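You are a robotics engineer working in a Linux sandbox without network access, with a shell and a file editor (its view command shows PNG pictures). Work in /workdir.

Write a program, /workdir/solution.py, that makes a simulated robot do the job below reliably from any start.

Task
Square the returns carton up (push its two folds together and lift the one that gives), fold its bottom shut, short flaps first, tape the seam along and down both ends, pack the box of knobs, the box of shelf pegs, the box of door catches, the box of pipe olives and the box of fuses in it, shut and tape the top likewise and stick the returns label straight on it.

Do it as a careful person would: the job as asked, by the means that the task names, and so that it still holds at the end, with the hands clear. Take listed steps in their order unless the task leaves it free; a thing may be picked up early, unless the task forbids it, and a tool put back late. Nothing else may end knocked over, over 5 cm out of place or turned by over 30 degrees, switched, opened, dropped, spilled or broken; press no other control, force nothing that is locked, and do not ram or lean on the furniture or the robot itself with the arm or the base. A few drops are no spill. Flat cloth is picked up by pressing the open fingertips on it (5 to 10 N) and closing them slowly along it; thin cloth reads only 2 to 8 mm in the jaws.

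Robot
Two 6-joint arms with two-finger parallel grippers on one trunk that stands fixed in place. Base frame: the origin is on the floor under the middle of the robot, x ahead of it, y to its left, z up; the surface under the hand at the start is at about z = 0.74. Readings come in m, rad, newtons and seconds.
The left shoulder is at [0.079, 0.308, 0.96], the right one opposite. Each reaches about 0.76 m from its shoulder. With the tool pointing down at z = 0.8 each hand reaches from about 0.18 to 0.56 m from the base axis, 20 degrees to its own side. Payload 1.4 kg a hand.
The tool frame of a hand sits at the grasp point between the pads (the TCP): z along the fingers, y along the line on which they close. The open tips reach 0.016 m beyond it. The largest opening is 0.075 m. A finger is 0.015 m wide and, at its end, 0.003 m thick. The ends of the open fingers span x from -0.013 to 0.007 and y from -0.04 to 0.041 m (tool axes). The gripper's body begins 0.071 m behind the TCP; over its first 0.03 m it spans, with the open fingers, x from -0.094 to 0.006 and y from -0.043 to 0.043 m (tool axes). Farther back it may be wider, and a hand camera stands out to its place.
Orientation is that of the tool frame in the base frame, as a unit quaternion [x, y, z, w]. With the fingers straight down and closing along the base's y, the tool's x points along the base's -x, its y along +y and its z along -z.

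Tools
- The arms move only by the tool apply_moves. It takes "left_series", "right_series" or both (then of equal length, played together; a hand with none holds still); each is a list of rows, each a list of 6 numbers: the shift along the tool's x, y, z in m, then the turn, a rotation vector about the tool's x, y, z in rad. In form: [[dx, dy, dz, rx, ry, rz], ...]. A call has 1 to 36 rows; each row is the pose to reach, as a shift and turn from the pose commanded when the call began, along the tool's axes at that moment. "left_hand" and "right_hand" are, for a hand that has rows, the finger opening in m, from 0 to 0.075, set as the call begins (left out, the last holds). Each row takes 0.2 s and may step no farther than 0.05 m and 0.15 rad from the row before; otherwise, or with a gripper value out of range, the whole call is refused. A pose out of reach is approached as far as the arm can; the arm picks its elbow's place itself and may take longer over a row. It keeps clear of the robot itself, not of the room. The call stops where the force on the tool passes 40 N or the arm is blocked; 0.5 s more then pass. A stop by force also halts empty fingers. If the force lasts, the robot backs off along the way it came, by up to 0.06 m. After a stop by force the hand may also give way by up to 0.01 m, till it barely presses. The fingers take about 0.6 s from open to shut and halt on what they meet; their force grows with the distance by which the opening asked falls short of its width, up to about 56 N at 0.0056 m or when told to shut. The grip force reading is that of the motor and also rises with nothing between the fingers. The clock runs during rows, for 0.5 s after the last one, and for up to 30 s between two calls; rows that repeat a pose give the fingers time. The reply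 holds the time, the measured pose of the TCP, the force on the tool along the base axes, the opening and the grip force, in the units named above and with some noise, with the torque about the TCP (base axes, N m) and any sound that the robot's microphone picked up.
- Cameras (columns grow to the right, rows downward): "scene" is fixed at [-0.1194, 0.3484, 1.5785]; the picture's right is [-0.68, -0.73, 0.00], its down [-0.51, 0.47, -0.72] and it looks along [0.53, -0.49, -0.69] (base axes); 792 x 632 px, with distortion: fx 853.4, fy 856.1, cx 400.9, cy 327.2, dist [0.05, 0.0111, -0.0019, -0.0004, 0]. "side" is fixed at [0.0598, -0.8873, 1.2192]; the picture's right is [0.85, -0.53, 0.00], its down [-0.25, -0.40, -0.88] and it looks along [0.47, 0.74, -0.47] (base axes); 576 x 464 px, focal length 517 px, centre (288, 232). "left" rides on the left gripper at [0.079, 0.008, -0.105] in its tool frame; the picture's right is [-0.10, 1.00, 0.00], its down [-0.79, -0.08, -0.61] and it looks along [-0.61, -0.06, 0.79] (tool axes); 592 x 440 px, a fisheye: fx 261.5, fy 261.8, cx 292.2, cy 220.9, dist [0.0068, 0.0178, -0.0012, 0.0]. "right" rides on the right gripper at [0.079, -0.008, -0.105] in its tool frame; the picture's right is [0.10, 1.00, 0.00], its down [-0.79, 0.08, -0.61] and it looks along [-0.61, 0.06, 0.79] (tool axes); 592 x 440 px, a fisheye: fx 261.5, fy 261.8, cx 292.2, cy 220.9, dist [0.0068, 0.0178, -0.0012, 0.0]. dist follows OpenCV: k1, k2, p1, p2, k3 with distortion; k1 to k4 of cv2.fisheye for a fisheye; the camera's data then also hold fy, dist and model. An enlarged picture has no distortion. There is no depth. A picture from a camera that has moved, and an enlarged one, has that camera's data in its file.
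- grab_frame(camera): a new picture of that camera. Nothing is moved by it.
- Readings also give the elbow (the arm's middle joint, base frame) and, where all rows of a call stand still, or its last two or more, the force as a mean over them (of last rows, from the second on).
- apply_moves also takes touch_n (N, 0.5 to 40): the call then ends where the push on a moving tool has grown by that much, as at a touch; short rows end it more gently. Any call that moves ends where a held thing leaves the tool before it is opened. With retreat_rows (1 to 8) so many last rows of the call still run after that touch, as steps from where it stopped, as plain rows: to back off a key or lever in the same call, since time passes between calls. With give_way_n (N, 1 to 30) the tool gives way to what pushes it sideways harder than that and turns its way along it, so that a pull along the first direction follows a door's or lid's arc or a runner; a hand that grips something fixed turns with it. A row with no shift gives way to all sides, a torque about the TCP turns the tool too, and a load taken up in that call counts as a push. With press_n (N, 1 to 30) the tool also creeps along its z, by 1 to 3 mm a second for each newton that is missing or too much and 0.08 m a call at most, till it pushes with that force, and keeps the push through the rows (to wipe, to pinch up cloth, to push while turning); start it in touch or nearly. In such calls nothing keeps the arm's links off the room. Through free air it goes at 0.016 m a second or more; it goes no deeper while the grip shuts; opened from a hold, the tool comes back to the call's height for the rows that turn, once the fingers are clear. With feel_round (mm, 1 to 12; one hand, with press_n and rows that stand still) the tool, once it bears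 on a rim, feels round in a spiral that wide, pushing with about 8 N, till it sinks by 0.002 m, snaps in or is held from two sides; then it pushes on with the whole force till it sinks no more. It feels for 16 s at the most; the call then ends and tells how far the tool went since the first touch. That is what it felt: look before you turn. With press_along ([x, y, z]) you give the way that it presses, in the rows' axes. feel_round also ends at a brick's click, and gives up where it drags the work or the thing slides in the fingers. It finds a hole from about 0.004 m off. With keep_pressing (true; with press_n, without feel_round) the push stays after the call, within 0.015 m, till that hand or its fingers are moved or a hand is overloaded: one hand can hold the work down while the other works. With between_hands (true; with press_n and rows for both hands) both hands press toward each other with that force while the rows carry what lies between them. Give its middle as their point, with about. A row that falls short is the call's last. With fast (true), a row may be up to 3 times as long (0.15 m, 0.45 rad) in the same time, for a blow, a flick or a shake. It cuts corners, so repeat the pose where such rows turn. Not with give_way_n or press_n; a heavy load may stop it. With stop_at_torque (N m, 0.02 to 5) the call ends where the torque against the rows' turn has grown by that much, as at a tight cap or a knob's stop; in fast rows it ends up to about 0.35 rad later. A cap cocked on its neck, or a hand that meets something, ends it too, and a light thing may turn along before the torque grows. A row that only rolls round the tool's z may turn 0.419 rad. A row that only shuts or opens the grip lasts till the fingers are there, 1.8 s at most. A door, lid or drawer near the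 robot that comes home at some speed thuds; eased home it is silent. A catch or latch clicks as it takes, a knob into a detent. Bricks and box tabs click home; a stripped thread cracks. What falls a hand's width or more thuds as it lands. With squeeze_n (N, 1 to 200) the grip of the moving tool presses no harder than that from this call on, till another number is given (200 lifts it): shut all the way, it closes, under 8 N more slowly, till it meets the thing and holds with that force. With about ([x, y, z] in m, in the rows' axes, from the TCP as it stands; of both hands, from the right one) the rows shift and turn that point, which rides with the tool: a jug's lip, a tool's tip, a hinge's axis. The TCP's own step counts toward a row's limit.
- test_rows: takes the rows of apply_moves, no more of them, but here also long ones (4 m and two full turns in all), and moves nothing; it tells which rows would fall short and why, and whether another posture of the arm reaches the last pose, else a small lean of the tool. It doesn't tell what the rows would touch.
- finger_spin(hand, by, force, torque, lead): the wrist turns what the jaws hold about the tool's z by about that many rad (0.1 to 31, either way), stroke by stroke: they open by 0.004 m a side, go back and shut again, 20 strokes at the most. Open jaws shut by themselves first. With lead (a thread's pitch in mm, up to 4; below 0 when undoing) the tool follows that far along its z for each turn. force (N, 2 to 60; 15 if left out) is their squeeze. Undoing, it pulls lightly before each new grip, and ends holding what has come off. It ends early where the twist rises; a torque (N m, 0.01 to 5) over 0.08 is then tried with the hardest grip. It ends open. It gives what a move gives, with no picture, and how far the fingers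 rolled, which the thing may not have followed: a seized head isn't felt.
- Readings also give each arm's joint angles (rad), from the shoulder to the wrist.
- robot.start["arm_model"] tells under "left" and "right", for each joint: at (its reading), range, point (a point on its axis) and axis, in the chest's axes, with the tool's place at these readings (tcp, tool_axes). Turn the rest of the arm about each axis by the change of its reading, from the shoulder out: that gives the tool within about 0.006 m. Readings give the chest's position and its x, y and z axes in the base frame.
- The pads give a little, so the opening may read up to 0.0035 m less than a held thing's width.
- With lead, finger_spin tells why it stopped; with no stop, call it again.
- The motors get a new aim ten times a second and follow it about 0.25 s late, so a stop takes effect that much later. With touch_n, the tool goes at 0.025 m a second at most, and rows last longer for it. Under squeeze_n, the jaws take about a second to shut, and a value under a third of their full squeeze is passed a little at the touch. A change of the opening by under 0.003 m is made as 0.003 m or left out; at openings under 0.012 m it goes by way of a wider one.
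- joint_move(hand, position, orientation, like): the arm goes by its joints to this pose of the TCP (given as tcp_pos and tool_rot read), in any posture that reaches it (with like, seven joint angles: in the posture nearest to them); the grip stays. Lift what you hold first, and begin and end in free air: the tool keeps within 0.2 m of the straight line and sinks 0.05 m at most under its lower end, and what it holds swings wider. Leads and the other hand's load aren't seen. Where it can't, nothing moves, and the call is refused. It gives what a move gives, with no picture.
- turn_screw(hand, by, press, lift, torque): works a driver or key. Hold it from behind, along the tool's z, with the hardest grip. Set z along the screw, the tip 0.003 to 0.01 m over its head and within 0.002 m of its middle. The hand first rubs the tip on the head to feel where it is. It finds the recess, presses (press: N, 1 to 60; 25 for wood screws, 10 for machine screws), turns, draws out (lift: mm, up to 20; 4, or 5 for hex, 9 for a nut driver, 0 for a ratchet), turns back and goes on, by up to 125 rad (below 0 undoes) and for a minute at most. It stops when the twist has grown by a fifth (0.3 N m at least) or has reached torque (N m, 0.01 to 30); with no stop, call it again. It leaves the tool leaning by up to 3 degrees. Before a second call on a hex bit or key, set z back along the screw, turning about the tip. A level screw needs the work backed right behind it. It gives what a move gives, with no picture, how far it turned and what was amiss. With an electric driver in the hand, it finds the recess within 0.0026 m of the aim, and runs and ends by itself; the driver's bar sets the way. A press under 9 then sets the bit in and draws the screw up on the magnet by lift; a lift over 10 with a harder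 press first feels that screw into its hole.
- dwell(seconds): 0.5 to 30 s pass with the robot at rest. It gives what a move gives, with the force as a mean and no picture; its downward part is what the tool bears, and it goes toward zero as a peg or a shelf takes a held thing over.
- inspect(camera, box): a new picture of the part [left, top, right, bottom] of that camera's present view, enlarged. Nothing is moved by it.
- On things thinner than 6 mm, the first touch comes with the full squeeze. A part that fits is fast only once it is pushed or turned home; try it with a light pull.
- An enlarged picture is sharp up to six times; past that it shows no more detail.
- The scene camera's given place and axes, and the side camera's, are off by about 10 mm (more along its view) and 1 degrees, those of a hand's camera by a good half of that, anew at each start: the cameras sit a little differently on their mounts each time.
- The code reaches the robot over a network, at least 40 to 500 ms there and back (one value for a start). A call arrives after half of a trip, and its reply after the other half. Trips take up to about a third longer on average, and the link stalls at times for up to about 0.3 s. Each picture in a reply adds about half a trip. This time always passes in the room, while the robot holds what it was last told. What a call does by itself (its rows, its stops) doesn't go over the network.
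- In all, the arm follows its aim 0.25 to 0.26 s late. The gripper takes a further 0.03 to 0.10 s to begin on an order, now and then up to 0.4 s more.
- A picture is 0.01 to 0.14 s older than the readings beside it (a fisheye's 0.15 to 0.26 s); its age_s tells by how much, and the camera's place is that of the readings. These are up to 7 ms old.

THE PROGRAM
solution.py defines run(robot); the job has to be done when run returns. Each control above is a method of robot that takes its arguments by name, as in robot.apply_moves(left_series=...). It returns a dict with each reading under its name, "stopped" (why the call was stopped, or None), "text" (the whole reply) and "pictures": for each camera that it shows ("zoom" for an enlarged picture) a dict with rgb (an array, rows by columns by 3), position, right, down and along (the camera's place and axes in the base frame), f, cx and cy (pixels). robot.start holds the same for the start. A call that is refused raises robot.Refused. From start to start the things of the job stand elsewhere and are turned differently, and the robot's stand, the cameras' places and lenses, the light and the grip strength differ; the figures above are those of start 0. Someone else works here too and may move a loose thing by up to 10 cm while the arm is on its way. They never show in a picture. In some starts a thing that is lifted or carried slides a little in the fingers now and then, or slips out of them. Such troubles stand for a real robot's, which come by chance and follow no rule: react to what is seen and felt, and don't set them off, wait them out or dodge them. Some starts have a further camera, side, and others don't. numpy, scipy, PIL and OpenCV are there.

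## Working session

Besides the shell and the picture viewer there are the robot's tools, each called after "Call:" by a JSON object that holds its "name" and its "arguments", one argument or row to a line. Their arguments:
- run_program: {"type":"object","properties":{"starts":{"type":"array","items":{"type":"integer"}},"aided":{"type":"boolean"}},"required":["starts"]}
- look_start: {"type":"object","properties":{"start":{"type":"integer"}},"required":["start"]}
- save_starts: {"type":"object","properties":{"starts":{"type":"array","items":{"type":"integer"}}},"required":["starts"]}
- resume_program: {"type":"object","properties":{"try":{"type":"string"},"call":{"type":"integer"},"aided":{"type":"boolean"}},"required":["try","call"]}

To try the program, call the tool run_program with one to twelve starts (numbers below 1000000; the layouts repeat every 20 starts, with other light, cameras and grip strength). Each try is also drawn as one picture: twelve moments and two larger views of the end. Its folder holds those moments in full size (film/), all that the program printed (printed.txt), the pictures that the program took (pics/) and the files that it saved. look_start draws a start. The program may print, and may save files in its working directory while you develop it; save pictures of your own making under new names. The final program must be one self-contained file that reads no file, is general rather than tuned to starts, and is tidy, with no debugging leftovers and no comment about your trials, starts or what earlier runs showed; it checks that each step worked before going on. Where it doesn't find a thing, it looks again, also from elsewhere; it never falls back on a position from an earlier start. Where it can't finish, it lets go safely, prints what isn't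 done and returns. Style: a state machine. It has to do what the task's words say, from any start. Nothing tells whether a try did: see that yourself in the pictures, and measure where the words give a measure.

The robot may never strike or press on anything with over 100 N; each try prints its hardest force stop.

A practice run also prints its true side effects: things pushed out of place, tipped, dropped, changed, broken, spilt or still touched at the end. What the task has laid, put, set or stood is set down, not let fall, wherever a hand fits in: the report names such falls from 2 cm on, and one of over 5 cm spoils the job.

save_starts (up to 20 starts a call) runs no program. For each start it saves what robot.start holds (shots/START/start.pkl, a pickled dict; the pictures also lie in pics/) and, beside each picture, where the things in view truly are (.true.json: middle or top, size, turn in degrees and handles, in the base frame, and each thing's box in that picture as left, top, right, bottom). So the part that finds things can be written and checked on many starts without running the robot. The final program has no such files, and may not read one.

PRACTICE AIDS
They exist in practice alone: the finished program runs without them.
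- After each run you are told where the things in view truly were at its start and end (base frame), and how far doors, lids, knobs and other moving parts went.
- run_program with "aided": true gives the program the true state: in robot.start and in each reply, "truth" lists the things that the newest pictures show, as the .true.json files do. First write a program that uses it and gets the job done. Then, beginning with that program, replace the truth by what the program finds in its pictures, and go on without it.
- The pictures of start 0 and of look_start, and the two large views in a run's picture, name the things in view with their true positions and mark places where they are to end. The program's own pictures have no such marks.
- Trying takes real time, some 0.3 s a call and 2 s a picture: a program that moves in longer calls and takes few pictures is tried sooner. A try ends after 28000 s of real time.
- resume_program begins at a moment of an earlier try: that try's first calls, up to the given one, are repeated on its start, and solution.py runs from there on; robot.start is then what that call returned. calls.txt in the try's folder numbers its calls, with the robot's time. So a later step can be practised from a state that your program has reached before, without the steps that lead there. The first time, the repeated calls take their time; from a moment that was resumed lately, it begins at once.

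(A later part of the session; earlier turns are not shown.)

```bash
cd /workdir && cat src/d_things.py src/g_bench.py
```

```text
# ----------------------------------------------------------------------------
# The things of the job. Colours are ranges of brightness, hue (degrees) and strength; see class View.
# ----------------------------------------------------------------------------
class Colour:
    def __init__(self, bright, hue, strength):
        self.bright, self.hue, self.strength = bright, hue, strength

    def __call__(self, tones):
        """How well some tones fit, from 0 to 1."""
        def within(value, low, high, soft):
            return np.clip(np.minimum(value - low, high - value) / soft + 0.5, 0, 1)

        bright, red, yellow = np.moveaxis(tones, -1, 0)
        half = (self.hue[1] - self.hue[0]) / 2
        hue = wrap(deg(np.arctan2(yellow, red)) - self.hue[0] - half, 360)
        return (within(bright, *self.bright, 0.3) * within(hue, -half - 4, half + 4, 8)
                * within(np.hypot(red, yellow), *self.strength, 0.1))


class Thing:
    """Something made of blocks, with most of its colour round its heart. The parts named in round are drums."""
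    round = ()
    heart = NOWHERE
    period = math.pi

    def __init__(self, T, size, colour):
        self.T, self.size, self.colour = T, np.asarray(size), colour

    def placed(self, T):
        thing = object.__new__(type(self))
        thing.__dict__.update(self.__dict__, T=T)
        return thing

    def moved(self, by):
        return self.placed(nudged(self.T, by))

    def postures(self):
        """The thing in each of the ways that it can lie on the table."""
        return [self]

    def blocks(self):
        return [block(self.T, *self.size)]

    def bounds(self):
        """Blocks to keep clear of; the first is the part that is gripped."""
        return self.blocks()

    def seamless(self):
        """For each block, those of its faces (-x, +x, -y, +y, -z, +z) whose edges don't show."""
        return np.zeros((len(self.blocks()), 6), bool)

    def surface(self, tones):
        """How much some tones look like the thing."""
        return self.colour(tones)

    def likeness(self, inner, outer, part):
        """How much the tones on the two sides of a step in a picture look like those at the thing's edge."""
        return self.colour(inner) * (1 - self.colour(outer))


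# The tape gun's frame: origin in the roller's middle, x from the handle to the roller, y toward the roll,
# z up when it lies on its side plate.
GUN_HEIGHT, ROLLER = 0.029, 0.012
GUN_MIDDLE, HANDLE, HUB = vec(-0.14, 0.045, 0), vec(-0.233, 0.0335, 0), vec(-0.106, 0.059, 0)
RED = Colour((3.2, 5.4), (20, 44), (0.7, 3))
TAPE = Colour((3.4, 5.4), (54, 74), (0.78, 3))


class Gun(Thing):
    round = (1, 2)
    heart = HUB
    period = 2 * math.pi
    weight, middle, squeeze = 4.0, GUN_MIDDLE, 200

    def __init__(self):
        super().__init__(pose((0, 0, TABLE + GUN_HEIGHT)), (0.31, 0.02, 0.058), RED)

    def blocks(self):
        return [block(self.T @ pose(HANDLE), 0.124, 0.019, 0.028),
                block(self.T @ pose(HUB), 0.073, 0.073, 0.05), block(self.T @ pose(HUB), 0.1075, 0.1075, 0.048)]

    def bounds(self):
        return [block(self.T @ pose(HANDLE), 0.124, 0.02, 0.03), block(self.T @ pose((-0.072, 0.05, 0)), 0.168, 0.124, 0.058)]

    def balls(self):
        return np.array([(0, 0, z, 0.013) for z in (-0.016, 0.016)] + [(-0.035, 0.015, 0, 0.026)]
                        + [(*(HUB + 0.027 * heading(a)), 0.031) for a in np.arange(6) * math.pi / 3]
                        + [(x, HANDLE[1], 0, 0.018) for x in (-0.18, -0.215, -0.25, -0.282)])

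    def likeness(self, inner, outer, part):
        return np.where(part == 2, TAPE(inner), RED(inner) * (1 - RED(outer)))


class HeldGun(Gun):
    """The gun in the fingers. It is moved along its own axes, and turned about the grip."""

    def __init__(self, tool, grip):
        super().__init__()
        self.T, self.pivot = tool @ inv(grip), pose(origin(grip))

    def moved(self, by):
        return self.placed(self.T @ nudged(self.pivot, by) @ inv(self.pivot))


# The carton's frame: origin in the middle between its walls, x along the long walls, z along the tube.
# Sides 0 to 3 face +x, +y, -x and -y. Ends are 1 (toward +z) and -1. A flap's angle is 0 when it
# stands straight and a right angle when it is shut.
LENGTH, WIDTH, BOARD = 0.24, 0.17, 0.0036
HINGE = (0.047, 0.0505)
FLAP, SLIT = 0.0862, 0.003
SHORT, LONG = (0, 2), (1, 3)
SHUT, FLAT = math.pi / 2, rad(2)
LID = HINGE[1] + BOARD / 2
CARTON_WEIGHT = 1.1
KRAFT = Colour((3.0, 5.5), (50, 74), (0.3, 1.0))


class Carton(Thing):
    def __init__(self, T, corner=SHUT, flaps=None):
        super().__init__(T, (LENGTH, WIDTH, 2 * LID), KRAFT)
        self.corner = corner
        self.flaps = flaps or {(end, side): 0.0 for end in (1, -1) for side in range(4)}

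    def folded(self, sides, angle):
        return Carton(self.T, self.corner, {**self.flaps, **{(1, side): angle for side in sides}})

    def moved(self, by):
        """The carton shifted and turned by six numbers, then sheared by one and its flaps folded by eight."""
        flaps = {key: angle + more for (key, angle), more in zip(self.flaps.items(), by[7:])}
        return Carton(nudged(self.T, by), self.corner + by[6], flaps)

    def upended(self):
        """The same carton, counted from its other end."""
        flaps = {(end, side): self.flaps[-end, -side % 4] for end, side in self.flaps}
        return Carton(self.T @ np.diag([1.0, -1, -1, 1]), math.pi - self.corner, flaps)

    def wall(self, side):
        """A wall's pose: origin in its middle, x along it, y inward, z along the tube."""
        c, s = math.cos(self.corner), math.sin(self.corner)
        ax, ay, mx, my = ((c, s, LENGTH, 0), (-1, 0, c * WIDTH, s * WIDTH))[side % 2]
        k = 1 if side < 2 else -1
        return self.T @ [[k * ax, -k * ay, 0, k * (mx + ay * BOARD) / 2], [k * ay, k * ax, 0, k * (my - ax * BOARD) / 2],
                         [0, 0, 1, 0], [0, 0, 0, 1]]

    def hinge(self, side, end=1):
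        return self.wall(side) @ [[end, 0, 0, 0], [0, 1, 0, 0], [0, 0, end, end * HINGE[side % 2]], [0, 0, 0, 1]]

    def flap(self, side, angle):
        """A flap's pose: origin in the middle of its hinge, x along that, y out of its inner face, z to its edge."""
        return self.hinge(side) @ pose(R=rot(-X, angle))

    def blocks(self):
        """Each side's wall and its two flaps."""
        out = []
        for side in range(4):
            span = (WIDTH, LENGTH)[side % 2]
            out.append((self.wall(side), np.array([span / 2, BOARD / 2, HINGE[side % 2]])))
            for end in (1, -1):
                c, s = math.cos(self.flaps[end, side]), math.sin(self.flaps[end, side])
                T = self.hinge(side, end) @ [[1, 0, 0, 0], [0, c, s, s * FLAP / 2], [0, -s, c, c * FLAP / 2], [0, 0, 0, 1]]
                out.append((T, np.array([span / 2 - SLIT, BOARD / 2, FLAP / 2])))
        return out

    def seamless(self):
        out = np.zeros((12, 6), bool)
        out[::3, 4:] = True
        for side in range(4):
            bend = self.corner if side % 2 == 0 else math.pi - self.corner
            out[3 * side, :2] = bend < 0.4, math.pi - bend < 0.4
            for i, end in ((1, 1), (2, -1)):
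                out[3 * side + i, 4] = abs(self.flaps[end, side]) < 0.4
        return out

    def likeness(self, inner, outer, part):
        return 0.1 + 0.9 * KRAFT(inner)

    def grounded(self):
        """The carton raised or lowered till it rests on the table."""
        return self.placed(raised(self.T, TABLE - corners(self.blocks())[:, 2].min()))


def flat_carton(x, y, yaw):
    return Carton(lying(x, y, 0, yaw) @ pose(R=rot(X, SHUT)), FLAT).grounded()


BOXES = {"knobs": ((0.085, 0.045, 0.036), Colour((3, 5.4), (-75, -20), (0.22, 3))),
         "shelf pegs": ((0.07, 0.045, 0.03), Colour((3, 5.4), (120, 190), (0.24, 3))),
         "door catches": ((0.09, 0.04, 0.034), Colour((3.3, 5.4), (46, 64), (0.9, 3))),
         "pipe olives": ((0.06, 0.042, 0.032), Colour((3, 5.4), (220, 255), (0.3, 3))),
         "fuses": ((0.065, 0.04, 0.028), Colour((3.3, 5.4), (75, 92), (0.9, 3)))}
PRINT = Colour((3.9, 6), (-200, 200), (-1, 0.27))
WHITE = Colour((4.7, 6), (-200, 200), (-1, 0.25))
WOOD = Colour((4.2, 5.6), (54, 80), (0.28, 0.85))


class Box(Thing):
    """One of the small boxes: coloured, with white print."""
    weight, middle, squeeze = 1.0, NOWHERE, 15

    def __init__(self, name, order=(0, 1, 2)):
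        size, colour = np.take(BOXES[name][0], order), BOXES[name][1]
        super().__init__(pose((0, 0, TABLE + size[2] / 2)), size, colour)
        self.name, self.faded = name, Colour(colour.bright, colour.hue, (0.8 * colour.strength[0], 3))

    def postures(self):
        """Flat, on a side, and on end."""
        return [Box(self.name, order) for order in ((0, 1, 2), (0, 2, 1), (1, 2, 0))]

    def balls(self):
        return np.array([(k * (self.size[0] / 2 - 0.017), 0, 0, 0.024) for k in (-1, 0, 1)])

    def surface(self, tones):
        return np.maximum(self.colour(tones), 0.6 * PRINT(tones))

    def likeness(self, inner, outer, part):
        return np.maximum(self.faded(inner), 0.7 * PRINT(inner)) * (1 - self.colour(outer)) * (1 - 0.7 * PRINT(outer))


class Label(Thing):
    """The label on its feeder. Its x runs from the end that stands out to the end that sticks."""

    def __init__(self):
        super().__init__(pose((0, 0, TABLE + 0.075)), (0.114, 0.076, 0.0004), WHITE)

    def bounds(self):
        return [self.blocks()[0], block(self.T @ pose((0.026, 0, -0.038)), 0.106, 0.12, 0.074)]


# ----------------------------------------------------------------------------
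# What all steps share: looking, making way, picking up and putting down.
# ----------------------------------------------------------------------------
class Moved(Trouble):
    """A thing is not where it was when the step was planned."""


def best(score, why, least=0.0):
    """The index of the best of some choices, if that is good enough."""
    k = int(np.argmax(score))
    note(f"  plan {why}: {score[k]:.4f} ({int((score > least).sum())} of {len(score)})")  # DEV
    if score[k] < least:
        raise Trouble(f"the arms can't {why}")
    return k


def hovering(T, by=0.06):
    """A tool drawn off its work, half up and half back."""
    return shifted(T, times(by, unit(Z - axis(T, 2))))


def over(T, by):
    """The same, but in the plane of the jaws."""
    up = Z - times(axis(T, 1) @ Z, axis(T, 1))
    return shifted(T, times(by, unit(up - axis(T, 2))))


def gazes(target, distances):
    """Tool poses from which a hand's camera has a point in plain sight, beside the fingers."""
    azimuth, height, roll, far = choices(rad(np.arange(0, 360, 20)), rad([28, 42, 56, 70, 84]),
                                         rad(np.arange(0, 360, 30)), distances)
    ray = aimed(azimuth, math.pi / 2 - height, roll)
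    return pose(target - times(far, ray[..., 2]), ray @ rot(X, rad(-22))) @ inv(HAND_CAMERA)


class Bench(Motion):
    """The robot at its bench, and what it knows of the things there."""

    def __init__(self, robot):
        super().__init__(robot)
        self.things = {}
        self.holding = {}

    @property
    def carton(self):
        return self.eyes.carton

    def whim(self, shape):
        """A little chance for the scores of some choices, so that a step that failed is tried another way."""
        tries = self.tries[self.state]
        return 0.002 * min(tries, 3) * np.random.default_rng(tries).random(shape)

    def enter(self, name, thing):
        """Notes where a thing lies."""
        self.things[name] = thing
        self.room[name] = thing.bounds()

    def screens(self, *but):
        """What may hide a thing from a camera."""
        return self.blocks((*FIXTURES, "card", "unseen", *but))

    def swept(self, hand, poses, width=0.0):
        """The balls of an arm in all of some poses."""
        middles, radii = self.arms[hand].balls(self.arms[hand].linkage.inverse(poses.reshape(-1, 4, 4))[0], width)
        return middles.reshape(-1, 3), np.tile(radii, len(middles))

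    def vantage(self, hand, target, other, distances=(0.3, 0.38, 0.46), worth=None, solid=()):
        """A pose near the present one from which to look at a point, clear of the other arm's balls.
        Where there is none, the hand's parking pose."""
        arm = self.arms[hand]
        poses = gazes(target, distances)
        room = self.rate(hand, poses, arm.width, solid=solid, held=arm.held, other=other)
        poses, room = poses[room > 0.01, 0], room[room > 0.01]
        if not len(poses):
            return PARKED[hand]
        Q = arm.linkage.inverse(poses)[0]
        score = 60 * np.minimum(room, 0.03) - 0.5 * joint_distance(Q, arm.joints) + 0.8 * axis(poses, 2) @ -Z
        score += 3 * np.minimum(SIDE[hand] * (origin(poses)[:, 1] - target[1]), 0.2)
        return poses[np.argmax(score + (worth(Q, poses) if worth else 0))]

    def approach(self, hand, poses, width=None, margin=0.025, sweep=()):
        """Takes a hand to the first of some poses. Before that, the other arm gets out of the way of all
        of them, and of the blocks that the work will sweep through."""
        arm, idle, poses = self.arms[hand], self.arms[OTHER[hand]], poses.reshape(-1, 4, 4)
        widest, sweep = max(arm.width, width or 0), [(T, half + 0.02) for T, half in sweep]
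        way = self.way(hand, poses[0], widest, None, margin / 2)
        middles, radii = self.swept(hand, poses if way is None else chained(arm.linkage.forward(way[::-3]), poses), widest)
        if gaps_of(idle.balls(), [*self.blocks(FIXTURES), *sweep], other=(middles, radii + 0.015)) < 0.01:
            aside = self.vantage(idle.hand, origin(self.carton.T), (middles, radii + 0.02), solid=sweep)
            blocked = self.ways({idle.hand: aside}, {idle.hand: idle.width}, margin) is None
            self.travel(PARKED if blocked else {idle.hand: aside})
        self.travel({hand: poses[0]}, None if width is None else {hand: width}, margin)

    def face(self, hand, points, normal, least):
        """Takes a hand's camera to where it sees some points of a surface, near enough to its normal (a cosine)."""
        def worth(Q, poses):
            eyes = origin(poses @ HAND_CAMERA)
            return 10 * (np.minimum(unit(eyes - middle) @ normal, least) - screened(eyes[:, None], points, self.carton.blocks()).mean(1))

        middle = points.mean(0)
        self.travel({hand: self.vantage(hand, middle, self.arms[OTHER[hand]].balls(), (0.22, 0.28, 0.36), worth)})

    def stand_back(self, hands=HANDS):
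        """Takes hands to where they see the carton."""
        target, goals = origin(self.carton.T), {}
        for hand in hands:
            other = OTHER[hand]
            balls = self.swept(other, goals[other], OPEN) if other in goals else self.arms[other].balls()
            goals[hand] = self.vantage(hand, target, balls)
        self.travel(goals)

    def views(self, P, hands=HANDS):
        """New views of some points, from the fixed cameras and from the hands that face them."""
        views = [self.eyes.take(name, P) for name in self.eyes.fixed]
        for arm in map(self.arms.get, hands):
            rays = unit(at(inv(arm.linkage.camera(arm.joints)), P))
            if np.mean((rays[:, 2] > 0.55) & (rays[:, 1] < 0.3)) > 0.15:
                views.append(self.eyes.take(arm.hand))
        return views

    def shapes(self):
        """The shapes that the carton may have come to."""
        return [self.carton]

    def watch(self, hands=HANDS):
        """Looks at the carton. Where it isn't as expected, searches for it, also in other shapes."""
        views, others = self.views(corners(self.carton.blocks()), hands), self.screens("carton")
        fit = self.eyes.fit(views, others)
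        self.show("watch", views, fit)  # DEV
        if fit.share < 0.68:
            views = [self.eyes.take(name) for name in self.eyes.fixed] + [view for view in views if view.camera in HANDS]
            fit = self.seek(views, others, self.shapes(), fit)
        fit = self.unfold(views, others, fit)
        if fit.share < 0.5 or fit.count < 40:
            raise Trouble("the carton isn't seen")
        self.eyes.believe(fit)
        self.views_seen = views

    def seek(self, views, others, shapes, fit):
        """The best fit of the carton in any of some shapes, anywhere near."""
        loose = carton_doubt(0.01, 0.06, 0.1, dict.fromkeys(range(4), 0.15), height=0.003)
        known = self.eyes.carton, self.eyes.cov.copy()
        for shape in shapes:
            for guess in search(views[-3:], shape, 0.14, rad(np.arange(-36, 37, 4)), 3):
                self.eyes.expect(guess, loose)
                trial = self.eyes.fit(views, others, starts=(16, 4))
                if trial.evidence > fit.evidence + 10:
                    fit, known = trial, (guess, self.eyes.cov.copy())
            if fit.share > 0.85:
                break
        self.eyes.carton, self.eyes.cov = known
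        self.show("seek", views, fit)  # DEV
        return fit

    def unfold(self, views, others, fit):
        """A better fit, where one of the upper flaps stands otherwise than it was thought to."""
        met, carton = np.concatenate(fit.met), fit.thing
        for side in range(4):
            own = met[fit.part == 3 * side + 1]
            if len(own) < 6 or np.mean(own > 0.3) > 0.45:
                continue
            angles = rad(np.arange(-20, 116, 4))
            scores = [sum(evidence(Outline(view, carton.folded([side], angle), others).met(1.5)) for view in views)
                      for angle in angles]
            carton = carton.folded([side], angles[int(np.argmax(scores))])
        if max(abs(angle - fit.thing.flaps[key]) for key, angle in carton.flaps.items()) < rad(6):
            return fit
        known = self.eyes.carton, self.eyes.cov.copy()
        self.eyes.expect(carton, carton_doubt(0.004, 0.03, 0.03, dict.fromkeys(range(4), 0.06), height=0.002))
        trial = self.eyes.fit(views, others, starts=(8, 1))
        self.show("unfold", views, trial)  # DEV
        if trial.evidence > fit.evidence + 5:
            return trial
        self.eyes.carton, self.eyes.cov = known
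        return fit

    def confirm_carton(self, hands=HANDS):
        """Looks at the carton once more before touching it."""
        before = self.carton.T
        self.eyes.loosen(carton_doubt(0.003, 0.015, 0.005))
        self.watch(hands)
        distance, angle = gap(before, self.carton.T)
        if distance > 0.02 or angle > 0.15:
            raise Moved("the carton has moved")

    def find(self, name):
        """Searches the table for a thing, from one place after another."""
        thing = self.things[name]
        middle = at(thing.T, thing.heart)
        self.room.pop(name, None)
        for reach, offset in ((0.15, None), (0.2, NOWHERE), (0.7, 0.15 * Y), (0.7, -0.15 * Y)):
            if offset is not None:
                hand = "left" if middle[1] + offset[1] > -0.1 else "right"
                self.travel({hand: self.vantage(hand, middle + offset, self.arms[OTHER[hand]].balls())})
            views = [self.eyes.take(camera) for camera in (*self.eyes.fixed, *HANDS)]
            spans = [np.clip(middle[i] + vec(-reach, reach), *limits) for i, limits in enumerate(self.table)]
            found = self.eyes.locate(thing.postures(), views, *spans, self.screens(), 0.6 if offset is None else 0.45)
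            self.show("find " + name, views, self.eyes.last)  # DEV
            if found:
                return self.enter(name, found)
        self.room[name] = thing.bounds()
        raise Trouble(f"the {name} can't be found")

    def confirm(self, name, hand):
        """Looks at a thing from close by, before it is touched or after it has been put down."""
        thing = self.things[name]
        views = self.views(corners(thing.bounds()), [hand])
        fit = self.eyes.refine(thing, views, doubt(0.005, 0.1), self.screens(name), starts=(30, 4, 1))
        self.show("confirm " + name, views, fit)  # DEV
        if fit.share > 0.45 and fit.count >= 12:
            self.enter(name, fit.thing.placed(level(fit.thing.T, origin(thing.T)[2])))
        else:
            self.find(name)
        distance, angle = gap(thing.T, self.things[name].T)
        return distance < 0.02 and angle < 0.3

    def grasp(self, hand, name, grip, opening, skew=0.0):
        """Grips a thing with the tool at a pose in the thing's frame; a skewed grip turns it into line."""
        def place():
            return self.things[name].T @ pose(R=rot(Z, skew)) @ grip

        self.approach(hand, chained(over(place(), 0.07), place()), opening)
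        if not self.confirm(name, hand):
            raise Moved(f"the {name} has moved")
        thing, arm = self.things[name], self.arms[hand]
        self.move({hand: over(place(), 0.04)})
        self.settle(hand)
        self.move({hand: place()}, speed=0.07)
        self.settle(hand)
        if norm(self.off_course(hand)) > 0.008:
            self.move({hand: over(place(), 0.05)})
            raise Trouble(f"the {hand} hand doesn't get down round the {name}")
        self.grip({hand: 0}, squeeze_n=thing.squeeze)
        across, size = np.abs(axis(grip, 1)), 2 * thing.bounds()[0][1]
        if not size[np.argmax(across)] - 0.008 < arm.width < across @ size + 0.008:
            raise Trouble(f"the {hand} hand has missed the {name}")
        balls = thing.balls()
        arm.take(thing.weight, at(inv(grip), thing.middle), np.column_stack([at(inv(grip), balls[:, :3]), balls[:, 3]]))
        self.holding[hand] = name, grip, arm.width
        del self.room[name]

    def pick(self, hand, name, grip, opening, skew=0.0):
        self.grasp(hand, name, grip, opening, skew)
        self.move({hand: over(self.arms[hand].goal, 0.05)})
        self.check_hold(hand)

    def check_hold(self, hand):
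        name, _, width = self.holding[hand]
        if self.arms[hand].width < width - 0.008:
            raise Slipped(f"the {name} has left the {hand} hand")

    def release(self, hand, place, opening):
        """Opens the hand where the thing that it holds has come to rest."""
        name = self.holding.pop(hand)[0]
        self.arms[hand].let_go()
        self.grip({hand: opening})
        self.enter(name, self.things[name].placed(place))

    def put(self, hand, place, opening):
        """Carries what a hand holds to a place on the table and leaves it there."""
        T = place @ self.holding[hand][1]
        self.approach(hand, chained(over(T, 0.05), T), margin=0.018)
        self.check_hold(hand)
        self.move({hand: chained(raised(T, 0.02), raised(T, 0.008))})
        self.leave(hand, place, opening)

    def leave(self, hand, place, opening):
        name, grip, _ = self.holding[hand]
        self.move({hand: raised(place @ grip, -0.003)}, speed=0.04)
        self.release(hand, place, opening)
        self.move({hand: over(place @ grip, vec(0.03, 0.07))}, speed=0.15, hold=1)
        self.confirm(name, hand)

    def free_places(self, thing, places, margin, but=(), also=()):
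        """At which of some places a thing stands on the table, with a margin to everything else."""
        P = at(places[:, None], spread(thing.placed(pose()).bounds()))
        foot = P[:, -25:]
        on = np.all([(foot[..., i] > low + 0.005) & (foot[..., i] < high - 0.005) for i, (low, high) in enumerate(self.table)], (0, 2))
        on[on] = off_blocks(P[on], [*self.blocks((*FIXTURES, *but)), *also]).min(1) > margin
        return on
```

```bash
cd /workdir && cat src/j_carton.py
```

```text
# ----------------------------------------------------------------------------
# Making up the carton: squaring it, standing it on end, folding its flaps and turning it over.
# ----------------------------------------------------------------------------
BOTTOM_SITES = (0.39, 0.47), (-0.15, -0.1), (-57, -49)
TOP_SITES = (0.448, 0.48), (-0.155, -0.145), (-54, -45)
FOLD_PUSH, HARD_PUSH = 13, 27


def standing_carton(site):
    """The open tube on its flaps, at a place on the table."""
    return Carton(site).grounded()


def open_carton(site):
    """The carton with its bottom shut, at a place on the table."""
    return Carton(site).folded(range(4), SHUT).upended().placed(site).grounded()


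def hull(T):
    """One block round a carton with its flaps straight."""
    return block(T, LENGTH + 0.03, WIDTH + 0.01, 2 * (HINGE[1] + FLAP))


def fold_fingers(carton, angle, shift, left_lean, left_out, right_out, place, force=0.0, steep=None, off=0.0):
    """Both closed hands at the folds of a lying carton whose corners stand at some angles (degrees).
    Gives for each hand its poses and its push."""
    u = heading(yaw_of(axis(carton.T, 0)))
    v = np.cross(Z, u)
    foot = origin(carton.wall(3)) * (1, 1, 0) + (TABLE + BOARD) * Z + times(shift, u) + times(place, v)
    left_fold = foot - LENGTH / 2 * u
    right_fold = foot + LENGTH / 2 * u + WIDTH * (times(np.cos(rad(angle)), u) + times(np.sin(rad(angle)), Z))

    def leaning(lean, out):
        return axes(times(np.sin(rad(lean)), u) + times(out, v) - times(np.cos(rad(lean)), Z), x=-v)

    R = leaning(np.interp(angle, (2, 20, 45, 90, 120), (0, 7, 15, 32, 38)), right_out)
    deep = np.interp(angle, (2, 14, 45, 100), (0.007, 0.012, 0.02, 0.028))
    right = tip_at(right_fold - times(0.003 + 0.2 * deep + off, R[..., 1]) + times(deep, R[..., 2]), R)
    R = leaning(left_lean + (45 - left_lean) * np.interp(angle, (14, 100), (0, 1)), left_out)
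    left = tip_at(left_fold - times(0.004 + off, u) + times(np.interp(angle, (45, 70), (0, 0.009)), Z), R)
    down = rad(np.interp(angle, (0, 60, 105), (0, 24.6, 69)) if steep is None else steep)
    push = times(force, -times(np.cos(down), u) - times(np.sin(down), Z))
    stay = (times(np.minimum(-dot(push, u) * np.interp(angle, (20, 45), (0.8, 1)), 17), u)
            - times(np.interp(angle, (24, 60), (14, 0)) * np.minimum(np.divide(force, 8), 1), Z))
    return {"left": (left, stay), "right": (right, push)}


def flap_pinch(slant, face, place, back=0.0):
    """The tool on a flap's edge, in the flap's frame: slanted in its plane, at a place along it."""
    z = vec(np.sin(slant), 0, -np.cos(slant))
    return pose(vec(place, 0, FLAP - 0.012) - times(back, z), axes(z, y=times(face, Y)))


def flap_pinches(side, slants):
    half = (WIDTH, LENGTH)[side % 2] / 2 - 0.02
    slant, face, share = choices(rad(slants), (1, -1), (0, -0.5, 0.5, 1))
    place = np.where(share == 1, -np.sign(slant), share) * half
    return flap_pinch(slant, face, place), (0.002 * np.abs(slant) + 0.03 * np.abs(place))[:, 0]


def apart(carton, side):
    """A carton's blocks but for one upper flap, and that flap."""
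    blocks = carton.blocks()
    flap = blocks.pop(3 * side + 1)
    return blocks, [flap]


def flap_tips(carton, side, angles):
    """Where a fingertip bears on the outside of a flap."""
    return at(carton.flap(side, rad(angles)), (0, -0.004, 0.066))


class Folding(Boxing):
    def choose_site(self, ideal, behind):
        """A place for the carton near the ideal ones (a table of x, y and heading), with some room behind."""
        (front, _), _ = self.table
        xs, ys, yaws = ideal
        x, y, yaw = choices(xs[0] + np.arange(-0.03, 0.1, 0.005), ys[0] + np.arange(-0.07, 0.07, 0.005), np.arange(-66, -40, 3))
        sites = lying(x, y, TABLE, rad(yaw))
        foot = at(sites, vec(*choices((-1, 1), (-1, 1)), 0)[:, 0] * (LENGTH / 2, WIDTH / 2, 0))
        swing = at(sites, ground((-0.13, 0.13), (-0.1, behind), 0.05, 0.02).reshape(-1, 3))
        fixed = off_blocks(swing, self.blocks((*FIXTURES, "carton", *BOXES))).min(1)
        cost = (np.abs(x - xs[0]) + 0.7 * np.abs(y - np.interp(x, xs, ys)) + 0.002 * np.abs(yaw - np.interp(x, xs, yaws)))[:, 0]
        cost += 5 * np.maximum(front - 0.03 - foot[..., 0].min(1), 0) + 5 * np.maximum(0.015 - fixed, 0)
        site = sites[np.argmin(cost), 0]
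        note("site", origin(site).round(3), deg(yaw_of(axis(site, 0))).round(), cost.min().round(3))  # DEV
        return site

    def keep_out(self):
        """Where no box may lie while the carton is squared, stood up and turned over."""
        wall = level(self.carton.wall(3) @ pose(R=rot(X, -SHUT)), TABLE)
        way = between(wall @ pose((0.03, 0.03, 0)), self.bottom_site, np.linspace(0.3, 1, 4))
        return [block(wall @ pose((-LENGTH / 2 - 0.02, 0, 0)), 0.05, 0.07, 0.2), *(block(T, 0.26, 0.19, 0.2) for T in way),
                block(wall @ pose((LENGTH / 2 + WIDTH + 0.03, -0.05, 0)), 0.1, 0.25, 0.2),
                block(self.bottom_site @ pose((0, 0.02, 0)), 0.28, 0.25, 0.2), block(self.top_site, 0.29, 0.23, 0.2),
                block(self.bottom_site @ pose((0.15, 0, 0)), 0.2, 0.2, 0.2)]

    def plan_squaring(self):
        """How far the carton is shifted, how the fingers lean, and where along the folds they bear."""
        carton, others = self.carton, self.blocks((*FIXTURES, "carton"))
        u = axis(carton.T, 0)
        shifts = np.arange(0, 0.13, 0.02)
        bent = Carton(carton.T, rad(140))
        bent = bent.placed(shifted(bent.T, origin(carton.wall(3)) - origin(bent.wall(3))))
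        P = np.concatenate([at(T, vec(*choices(*[np.linspace(-1, 1, 9)] * 2), 0)[:, 0, [0, 2, 1]] * half)
                            for T, half in bent.blocks()[6:9]])
        room = off_blocks(P + times(shifts, u)[:, None], others).min(1)
        shift = shifts[np.argmax(np.minimum(room, 0.02) - 0.01 * np.abs(shifts - 0.02))]
        left_lean, left_out, right_out, place = choices((15, 23, 31, 39), (0.1, 0.3, 0.5), (0.1, 0.25, 0.4, 0.55), (0, -0.025, 0.025))
        angle = np.array([2, 21, 45, 70, 105, 137])
        fingers = fold_fingers(carton, angle, shift * np.interp(angle, (70, 105), (0, 1)), left_lean, left_out, right_out,
                               place, vec(FOLD_PUSH, HARD_PUSH - 2, 7, 5.5, 5.5, 6))
        before = fold_fingers(carton, angle[:1], 0, left_lean, left_out, right_out, place, off=0.014)
        scores = []
        for hand, (poses, push) in fingers.items():
            count = len(angle) - (hand == "left")
            poses, push = chained(raised(before[hand][0], 0.04), poses[:, :count]), np.insert(push[:count], 0, 0, 0)
            scores.append(self.rate(hand, poses, but=("table", "carton"), gripped=self.room["table"],
                                    wrench=np.hstack([push, 0 * push])))
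        score = np.minimum(np.min(scores, 0), 0.012) - (0.0004 * (left_lean - 15) + 0.004 * (left_out + right_out) + 0.08 * np.abs(place))[:, 0]
        k = best(score + 0.01, "square the carton")
        note("  squaring", shift, left_lean[k], left_out[k], right_out[k], place[k], scores[0][k].round(3), scores[1][k].round(3))  # DEV
        return shift, [v[k, 0] for v in (left_lean, left_out, right_out, place)]

    def open_out(self):
        """Pushes the flat carton's folds together, lifts the right one, and bends the corners well past square."""
        shift, style = self.plan_squaring()

        def fingers(angle, force=0.0, hands=HANDS, **more):
            angle = np.atleast_1d(angle).astype(float)
            moved = shift * (1 if "steep" in more else np.interp(angle, (70, 105), (0, 1)))
            found = fold_fingers(carton, angle, moved, *style, force, **more)
            return {hand: Path(*found[hand]) for hand in hands}

        def follow(angles):
            self.move(fingers(angles, np.minimum(FOLD_PUSH, 5 / np.sin(rad(np.minimum(angles, 65))))), speed=0.05, turn=0.4)
            for hand in HANDS:
                if norm(self.off_course(hand)) > 0.06:
                    raise Trouble(f"the {hand} finger has lost its fold")

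        def span():
            return norm(at(self.arms["left"].now, TIP) - at(self.arms["right"].now, TIP))

        carton = self.carton
        start = max(deg(carton.corner), 2)
        self.travel({hand: raised(path.poses[0], 0.05) for hand, path in fingers(start, off=0.014).items()}, dict.fromkeys(HANDS, 0))
        self.confirm_carton()
        carton = self.carton
        self.move({hand: raised(path.poses, vec(0.03, 0.005)) for hand, path in fingers(start, off=0.014).items()})
        self.settle(*HANDS)
        self.move({hand: raised(path.poses, -0.002) for hand, path in fingers(start, off=0.01).items()}, speed=0.05)
        self.move(fingers(start, 3), speed=0.05)
        flat = span()
        for most in (HARD_PUSH, HARD_PUSH + 3, HARD_PUSH + 6) if start < 10 else ():
            follow(np.linspace(2, 12, 5))
            self.move(fingers(vec(15, 18, 21, 24, 27), vec(18, most - 4, most, most - 5, 12)), speed=0.15, brief=True)
            follow(np.linspace(30, 42, 5))
            note("  span", round(flat, 4), round(span(), 4))  # DEV
            if span() < flat - 0.008:
                break
        else:
            if start < 10:
                raise Trouble("neither fold gives")
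        follow(np.linspace(max(start, 45 * (start < 10)), 105, 20))
        left, u = self.arms["left"].now, axis(carton.T, 0)
        self.move({"left": chained(shifted(left, 0.02 * (Z - u)), shifted(left, 0.14 * Z - 0.1 * u))})
        self.overbend(lambda angles, force: fingers(angles, force, ["right"], steep=75), 105, 137)
        return shifted(carton.wall(3), shift * u)

    def overbend(self, finger, start, most):
        self.move(finger(np.arange(start, most + 1, 4), 6), speed=0.05, hold=10)
        angles = np.arange(most, 84, -4)
        self.move(finger(angles, np.interp(angles, (90, most), (0, 6))), speed=0.06)
        self.move({"right": shifted(self.arms["right"].goal, 0.05 * Z + 0.03 * axis(self.carton.T, 0))})

    def bend_further(self):
        """Bends a tube that has sprung back too far past square once more."""
        carton, (_, style) = self.carton, self.plan_squaring()
        start = deg(carton.corner)

        def finger(angles, force, off=0.0):
            return {"right": Path(*fold_fingers(carton, np.atleast_1d(angles), 0, *style, force, 75, off)["right"])}

        self.approach("right", hovering(finger(start, 0, 0.012)["right"].poses, 0.05), 0)
        self.move(finger(start, 0, 0.012))
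        self.overbend(finger, start, 141)
        return carton.wall(3)

    def lying_tube(self, wall, corner):
        tube = Carton(self.carton.T, corner)
        return tube.placed(shifted(tube.T, origin(wall) - origin(tube.wall(3))))

    def shapes(self):
        carton = self.carton
        if self.state <= State.SQUARE:
            return [carton, *(self.lying_tube(carton.wall(3), rad(corner)) for corner in (2, 16, 32, 50, 68, 85))]
        if self.state in (State.STAND, State.TURN):
            rolls = [carton.placed(carton.T @ pose(R=rot(X, k * SHUT))).grounded() for k in (1, -1, 2)]
            return [carton, *rolls]
        return [carton]

    def square(self):
        wall = self.open_out() if self.carton.corner < rad(45) else self.bend_further()
        self.eyes.expect(self.lying_tube(wall, rad(85)), carton_doubt(0.012, 0.06, 0.08))
        self.stand_back()
        self.watch()
        if self.carton.corner < rad(78):
            raise Trouble("the carton isn't square")

    def tipping(self, tilt, low, high):
        """The lying tube's poses as it is tipped onto its far end by some angles (degrees) and carried to the site."""
        edge = vec(0, -WIDTH / 2 - BOARD, -HINGE[1] - FLAP)
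        start = lying(*at(self.carton.T, edge)[:2], TABLE, yaw_of(axis(self.carton.T, 0)))
        s = np.clip((tilt - low) / (high - low), 0, 1)
        foot = raised(between(start, self.site @ pose(edge * Y), s), np.interp(s, (0, 0.2, 0.8, 1), (0, 0.015, 0.015, 0)))
        return foot @ pose(R=rot(X, rad(90 - tilt))) @ pose(-edge)

    def standing(self, grip, tilt, low, high):
        """The tool's poses on the uppermost flap as the tube is tipped. It turns only from low to high."""
        flap = inv(self.carton.T) @ self.carton.flap(1, self.carton.flaps[1, 1])
        turned, placed = (self.tipping(t, low, high) @ flap @ grip for t in (np.clip(tilt, low, high), tilt))
        return pose(origin(placed), turned[..., :3, :3])

    def plan_standing(self):
        grips, cost = flap_pinches(1, np.arange(-60, 61, 10))
        plans = []
        for hand, low, high in [(hand, low, high) for hand in HANDS for low in (15, 28, 38) for high in (70, 80)]:
            room = 1
            for tilt in (0, low, (low + high) / 2, high, 90):
                poses = self.standing(grips, np.array([tilt], float), low, high)
                solid, flap = apart(self.carton.placed(self.tipping(tilt, low, high)), 1)
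                poses = chained(backed(poses, 0.04), poses) if tilt in (0, 90) else poses
                room = np.minimum(room, self.rate(hand, poses, 0.04, ["carton"], solid, gripped=flap))
            score = np.minimum(room, 0.015) - 1.5 * cost + 0.0001 * (high - low) - 0.005 * (low > 30) + self.whim(len(cost))
            plans.append((score.max(), hand, grips[np.argmax(score), 0], low, high))
        return plans[best(np.array([plan[0] for plan in plans]) + 0.006, "stand the carton up")][1:]

    def stand(self):
        """Stands the tube on its top flaps, by its uppermost bottom flap. That is pinched for the middle part
        of the way; before and after, it lies loosely between the fingers."""
        hand, grip, low, high = self.plan_standing()
        note("  stand", hand, low, high, origin(grip).round(3), axis(grip, 2).round(2))  # DEV

        def poses(*tilts):
            return self.standing(grip, np.hstack(tilts).astype(float), low, high)

        tilts = np.linspace(0, 90, 7)
        self.approach(hand, chained(backed(poses(0), 0.045), poses(tilts)), 0.06,
                      sweep=[hull(T) for T in self.tipping(tilts, low, high)])
        self.confirm_carton()
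        self.move({hand: chained(backed(poses(0), 0.03), poses(0))}, speed=0.08)
        self.move({hand: poses(3)}, speed=0.03, grip={hand: 0.022 if low < 30 else 0.03})
        self.move({hand: poses(np.linspace(3, low, 6))}, speed=0.06, grip={hand: 0}, squeeze_n=10)
        self.pinch(hand)
        self.arms[hand].take(CARTON_WEIGHT, at(inv(poses(low)[0]), origin(self.tipping(low, low, high))))
        self.move({hand: poses(np.linspace(low, high, 11)[1:-1])}, turn=0.5)
        self.arms[hand].let_go()
        self.move({hand: poses(high)}, speed=0.04)
        self.move({hand: poses(np.linspace(high, 90, 6))}, speed=0.06, grip={hand: 0.024})
        self.move({hand: backed(poses(90), 0.045)}, speed=0.06, grip={hand: 0.06})
        upright = Carton(self.tipping(90, low, high), self.carton.corner)
        self.eyes.expect(upright, carton_doubt(0.012, 0.08, 0.06, dict.fromkeys(LONG, 0.1)))
        self.stand_back()
        self.watch()
        if not self.on_end():
            raise Trouble("the carton hasn't stayed on end")

    def on_end(self):
        return axis(self.carton.T, 2)[2] > 0.9

    def pinch(self, hand):
        self.grip({hand: 0}, squeeze_n=40)
        if not 0.0009 < self.arms[hand].width < 0.008:
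            raise Trouble(f"the {hand} hand has missed the flap")

    def plan_pinch(self, side, cartons, why):
        """The hand and the grip that can follow a flap through some states of the carton."""
        grips, cost = flap_pinches(side, np.arange(-90, 91, 10))
        plans = []
        for hand in HANDS:
            room = 1
            for carton in cartons:
                poses = carton.flap(side, carton.flaps[1, side]) @ grips
                solid, flap = apart(carton, side)
                poses, width = (chained(backed(poses, 0.045), poses), 0.04) if carton is cartons[0] else (poses, 0)
                room = np.minimum(room, self.rate(hand, poses, width, ["carton"], solid + self.load(), gripped=flap))
            score = np.minimum(room, 0.015) - cost
            plans.append((score.max() + 0.006, hand, grips[np.argmax(score), 0]))
        plan = max(plans, key=lambda plan: plan[0])
        note("  pinch", why, side, plan[1], round(plan[0], 4), origin(plan[2]).round(3), axis(plan[2], 2).round(2))  # DEV
        return plan

    def take_flap(self, hand, side, grip, later, sweep=()):
        """Pinches a flap, with the other arm clear of the poses that are to follow."""
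        def pinching():
            return self.carton.flap(side, self.carton.flaps[1, side]) @ grip

        self.approach(hand, chained(backed(pinching(), 0.045), later), 0.05, sweep=sweep)
        self.confirm_carton()
        self.move({hand: chained(backed(pinching(), 0.03), pinching())}, speed=0.08)
        self.pinch(hand)

    def centre(self):
        """Draws the carton to the site by a long flap, unless it is there."""
        def at_site(share=1.0):
            return self.carton.placed(between(self.carton.T, raised(self.site, origin(self.carton.T)[2] - TABLE), share))

        for _ in range(3):
            distance, angle = gap(self.carton.T, at_site().T)
            if max(distance, 0.15 * angle) < (0.016 if self.tries[self.state] else 0.028) or self.least(LONG) > 70:
                return
            plans = [(*self.plan_pinch(side, [self.carton, at_site(0.5), at_site()], "centre"), side) for side in LONG]
            _, hand, grip, side = plans[best(np.array([plan[0] for plan in plans]), "draw the carton into place")]
            self.take_flap(hand, side, grip, at_site().flap(side, self.carton.flaps[1, side]) @ grip, at_site().blocks())
            way = np.array([at_site(s).flap(side, self.carton.flaps[1, side]) @ grip for s in np.linspace(0, 1, 6)])
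            self.move({hand: way}, speed=0.06, turn=0.4, hold=1)
            self.move({hand: backed(way[-1], 0.045)}, speed=0.06, grip={hand: 0.05})
            self.eyes.expect(at_site(), carton_doubt(0.01, 0.06, 0.04, {side: 0.1}))
            self.watch()

    def crease(self, side):
        """Pinches a flap and turns it in, so that its crease gives."""
        start = self.carton.flaps[1, side]
        for angle in rad([[45], [58, 45]][side % 2]):
            score, hand, grip = self.plan_pinch(side, [self.carton.folded([side], a) for a in np.linspace(start, angle, 3)], "crease")
            if score > 0.004:
                break
        best(np.array([score]), "fold a flap")
        rest, (down, twist) = 0.43 * angle, [(4, 0.3), (5, 0.45)][side % 2]
        self.take_flap(hand, side, grip, self.carton.flap(side, np.linspace(start, angle, 3)) @ grip)
        hinge = axis(self.carton.hinge(side), 0)
        poses = self.carton.flap(side, np.linspace(self.carton.flaps[1, side], angle, 12)[1:]) @ grip
        self.move({hand: Path(poses, -down * Z, NOWHERE, -twist * hinge)}, speed=0.05, turn=0.45, hold=3)
        loose = self.carton.flap(side, rest) @ grip
        self.move({hand: loose}, speed=0.06, grip={hand: 0.05})
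        self.move({hand: backed(loose, 0.045)})
        self.eyes.expect(self.carton.folded([side], rest), carton_doubt(0.008, 0.06, 0.05, {side: 0.15}))
        self.watch()

    def plan_push(self, sides, angles):
        """For each hand, the tool axes with which its fingertip can push its flap through some angles."""
        carton, found = self.carton, {}
        R = aimed(*choices(rad(np.arange(-180, 180, 20)), rad(np.arange(10, 61, 10)), rad(np.arange(-180, 180, 30))))
        for hand, side in sides.items():
            poses = tip_at(flap_tips(carton, side, angles), R)
            room = self.rate(hand, backed(poses[:, :1], 0.05))
            for i, angle in enumerate(angles):
                bent = carton.folded(sides.values(), rad(angle + 8)).blocks()
                room = np.minimum(room, self.rate(hand, poses[:, i:i + 1], but=["carton"], touched=bent + self.load()))
            score = np.minimum(room, 0.015) + 0.004 * np.minimum(R[:, 0, :, 2] @ axis(carton.wall(side), 1), 0.5)
            keep = np.argsort(-score)[:120:2]
            arm = self.arms[hand]
            found[hand] = R[keep, 0], score[keep], arm.balls(arm.linkage.inverse(poses[keep])[0], 0)
        (left, left_score, (P, radii)), (right, right_score, other) = found["left"], found["right"]
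        room = np.array([off_balls(middles, radii, *other).min(-1) for middles in P])
        score = np.minimum(np.minimum.outer(left_score, right_score), room - 0.006) + 0.2 * np.add.outer(left_score, right_score)
        i, j = np.unravel_index(np.argmax(score), score.shape)
        return score[i, j], {"left": left[i], "right": right[j]}

    def push_pair(self, pair, most, rest):
        """Pushes two opposite flaps in together, to some angle (degrees), and lets them spring back."""
        start = deg(min(self.carton.flaps[1, side] for side in pair)) - 12
        sides = dict(zip(HANDS, sorted(pair, key=lambda side: -origin(self.carton.wall(side))[1])))
        score, R = self.plan_push(sides, np.linspace(start, min(most, 135), 4))
        best(np.array([score + 0.004]), "push two flaps in")

        def fingers(angles, force=0.0):
            return {hand: Path(tip_at(flap_tips(self.carton, side, angles), R[hand]),
                               times(force, axis(self.carton.flap(side, rad(angles)), 1))) for hand, side in sides.items()}

        def reached():
            tips = [at(inv(self.carton.hinge(side)) @ self.arms[hand].now, TIP) for hand, side in sides.items()]
            note("    tips", [(round(deg(math.atan2(y, z)) + 3.5), round(math.hypot(y, z), 3)) for _, y, z in tips])  # DEV
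            return min(deg(math.atan2(y, z)) for _, y, z in tips) + 3.5

        self.travel({hand: backed(path.poses[0], 0.045) for hand, path in fingers(vec(start)).items()}, dict.fromkeys(HANDS, 0))
        self.confirm_carton()
        self.move(fingers(vec(start)))
        aim, angle, force = start, start, 4.0
        for _ in range(12):
            before, angle = angle, reached()
            if angle > most - 4 or (aim == most and most - 9 < angle < before + 2):
                break
            force = np.clip(force + 10 * rad(aim - angle - 4), 3, 10)
            angles = np.linspace(max(angle, aim - 10), min(most, angle + 30), 7)[1:]
            self.move(fingers(angles, force), speed=0.09)
            aim = angles[-1]
        self.move(fingers(vec(aim), force), hold=6)
        reached()  # DEV
        back = np.linspace(aim, rest - 25, 12)
        self.move(fingers(back, np.interp(back, (rest, aim), (0, 2))))
        self.move({hand: hovering(self.arms[hand].goal, 0.05) for hand in HANDS}, speed=0.15)
        self.eyes.expect(self.carton.folded(pair, rad(rest)), carton_doubt(0.008, 0.06, 0.05, dict.fromkeys(pair, 0.1)))
        self.stand_back()
        self.watch()

    def least(self, pair):
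        return deg(min(self.carton.flaps[1, side] for side in pair))

    def fold_short(self):
        """Folds the short flaps so far past shut that they stay level."""
        self.centre()
        for side in SHORT:
            if self.least([side]) < 12:
                self.crease(side)
        for most in (152, 162):
            if self.least(SHORT) < 84:
                self.push_pair(SHORT, most, 0.59 * most)
        if self.least(SHORT) < 80:
            raise Trouble("the short flaps don't stay down")

    def fold_long(self):
        """Folds the long flaps so far that one hand can hold both down."""
        self.centre()
        for side in LONG:
            if self.least([side]) < 12:
                self.crease(side)
        if self.least(LONG) < 44:
            self.push_pair(LONG, 92, 52)
        if self.least(LONG) < 40:
            raise Trouble("the long flaps don't stay folded")

    def turn_over(self):
        """Lifts the carton between two fingertips that lie below its middle, so that it swings round,
        carries it to the site and rolls it down onto its taped bottom."""
        carton = self.carton
        pivot = level(carton.T @ pose((0, -0.033, -0.032)), origin(carton.T)[2] - 0.032)
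        up = pivot @ pose(vec(0, (0, 0.015, 0.035, 0.05), (0, 0.025, 0.045, 0.068)))
        arc = rad([-12, 0, 12, 24, 36, 46, 54])
        down = self.top_site @ pose(vec(0, 0.14 * np.sin(arc) - 0.087, 0.14 * np.cos(arc)))
        over = between(up[-1], level(down[0], origin(up[-1])[2]), vec(0.33, 0.66, 1))
        R = aimed(*choices(rad(np.arange(-180, 180, 15)), rad(np.arange(20, 81, 10)), rad(np.arange(-180, 180, 30))))

        def fingers(hand, R, lines, force=0.0, off=0.0):
            out = axis(lines, 0) * (1 if hand == "right" else -1)
            return tip_at(origin(lines) + out * (LENGTH / 2 + BOARD - 0.001 + off), R), -force * out + 0.55 * (force > 2) * Z

        chosen = {}
        for hand in HANDS:
            room = self.rate(hand, fingers(hand, R, chained(up[0], down[-1]), off=0.03)[0], but=["carton"])
            for line in (up[:1], up[-1:], over[-1:], down[-1:]):
                poses, push = fingers(hand, R, line, 9)
                room = np.minimum(room, self.rate(hand, poses, but=["carton"], touched=[block(line[0], LENGTH + BOARD, 0.3, 0.3)],
                                                  wrench=np.hstack([push, 0 * push])))
            score = np.minimum(room, 0.012) + 0.01 * R[:, 0, :, 2] @ unit(push[0])
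            chosen[hand] = R[best(np.where(room > 0, score, -1), "turn the carton over"), 0]

        def both(lines, force=0.0, off=0.0):
            return {hand: Path(*fingers(hand, chosen[hand], lines.reshape(-1, 4, 4), force, off)) for hand in HANDS}

        self.travel({hand: path.poses[0] for hand, path in both(up[0], off=0.03).items()}, dict.fromkeys(HANDS, 0))
        self.confirm_carton()
        up = level(self.carton.T, origin(carton.T)[2]) @ inv(level(carton.T, origin(carton.T)[2])) @ up
        self.move(both(up[0], off=0.01))
        self.settle(*HANDS)
        self.move(both(up[0]), speed=0.05)
        self.move(both(up[0], 9), speed=0.05)
        self.move(both(up[1:], 9), speed=0.04, hold=4)
        self.move(both(over, 9), speed=0.06)
        self.move(both(down, 9), speed=0.04)
        self.move(both(down[-1], off=0.03), speed=0.06)
        upright = self.carton.upended().placed(self.top_site).grounded()
        self.eyes.expect(upright, carton_doubt(0.012, 0.06, 0.01, dict.fromkeys(range(4), 0.07)))
        self.stand_back()
        self.watch()
```

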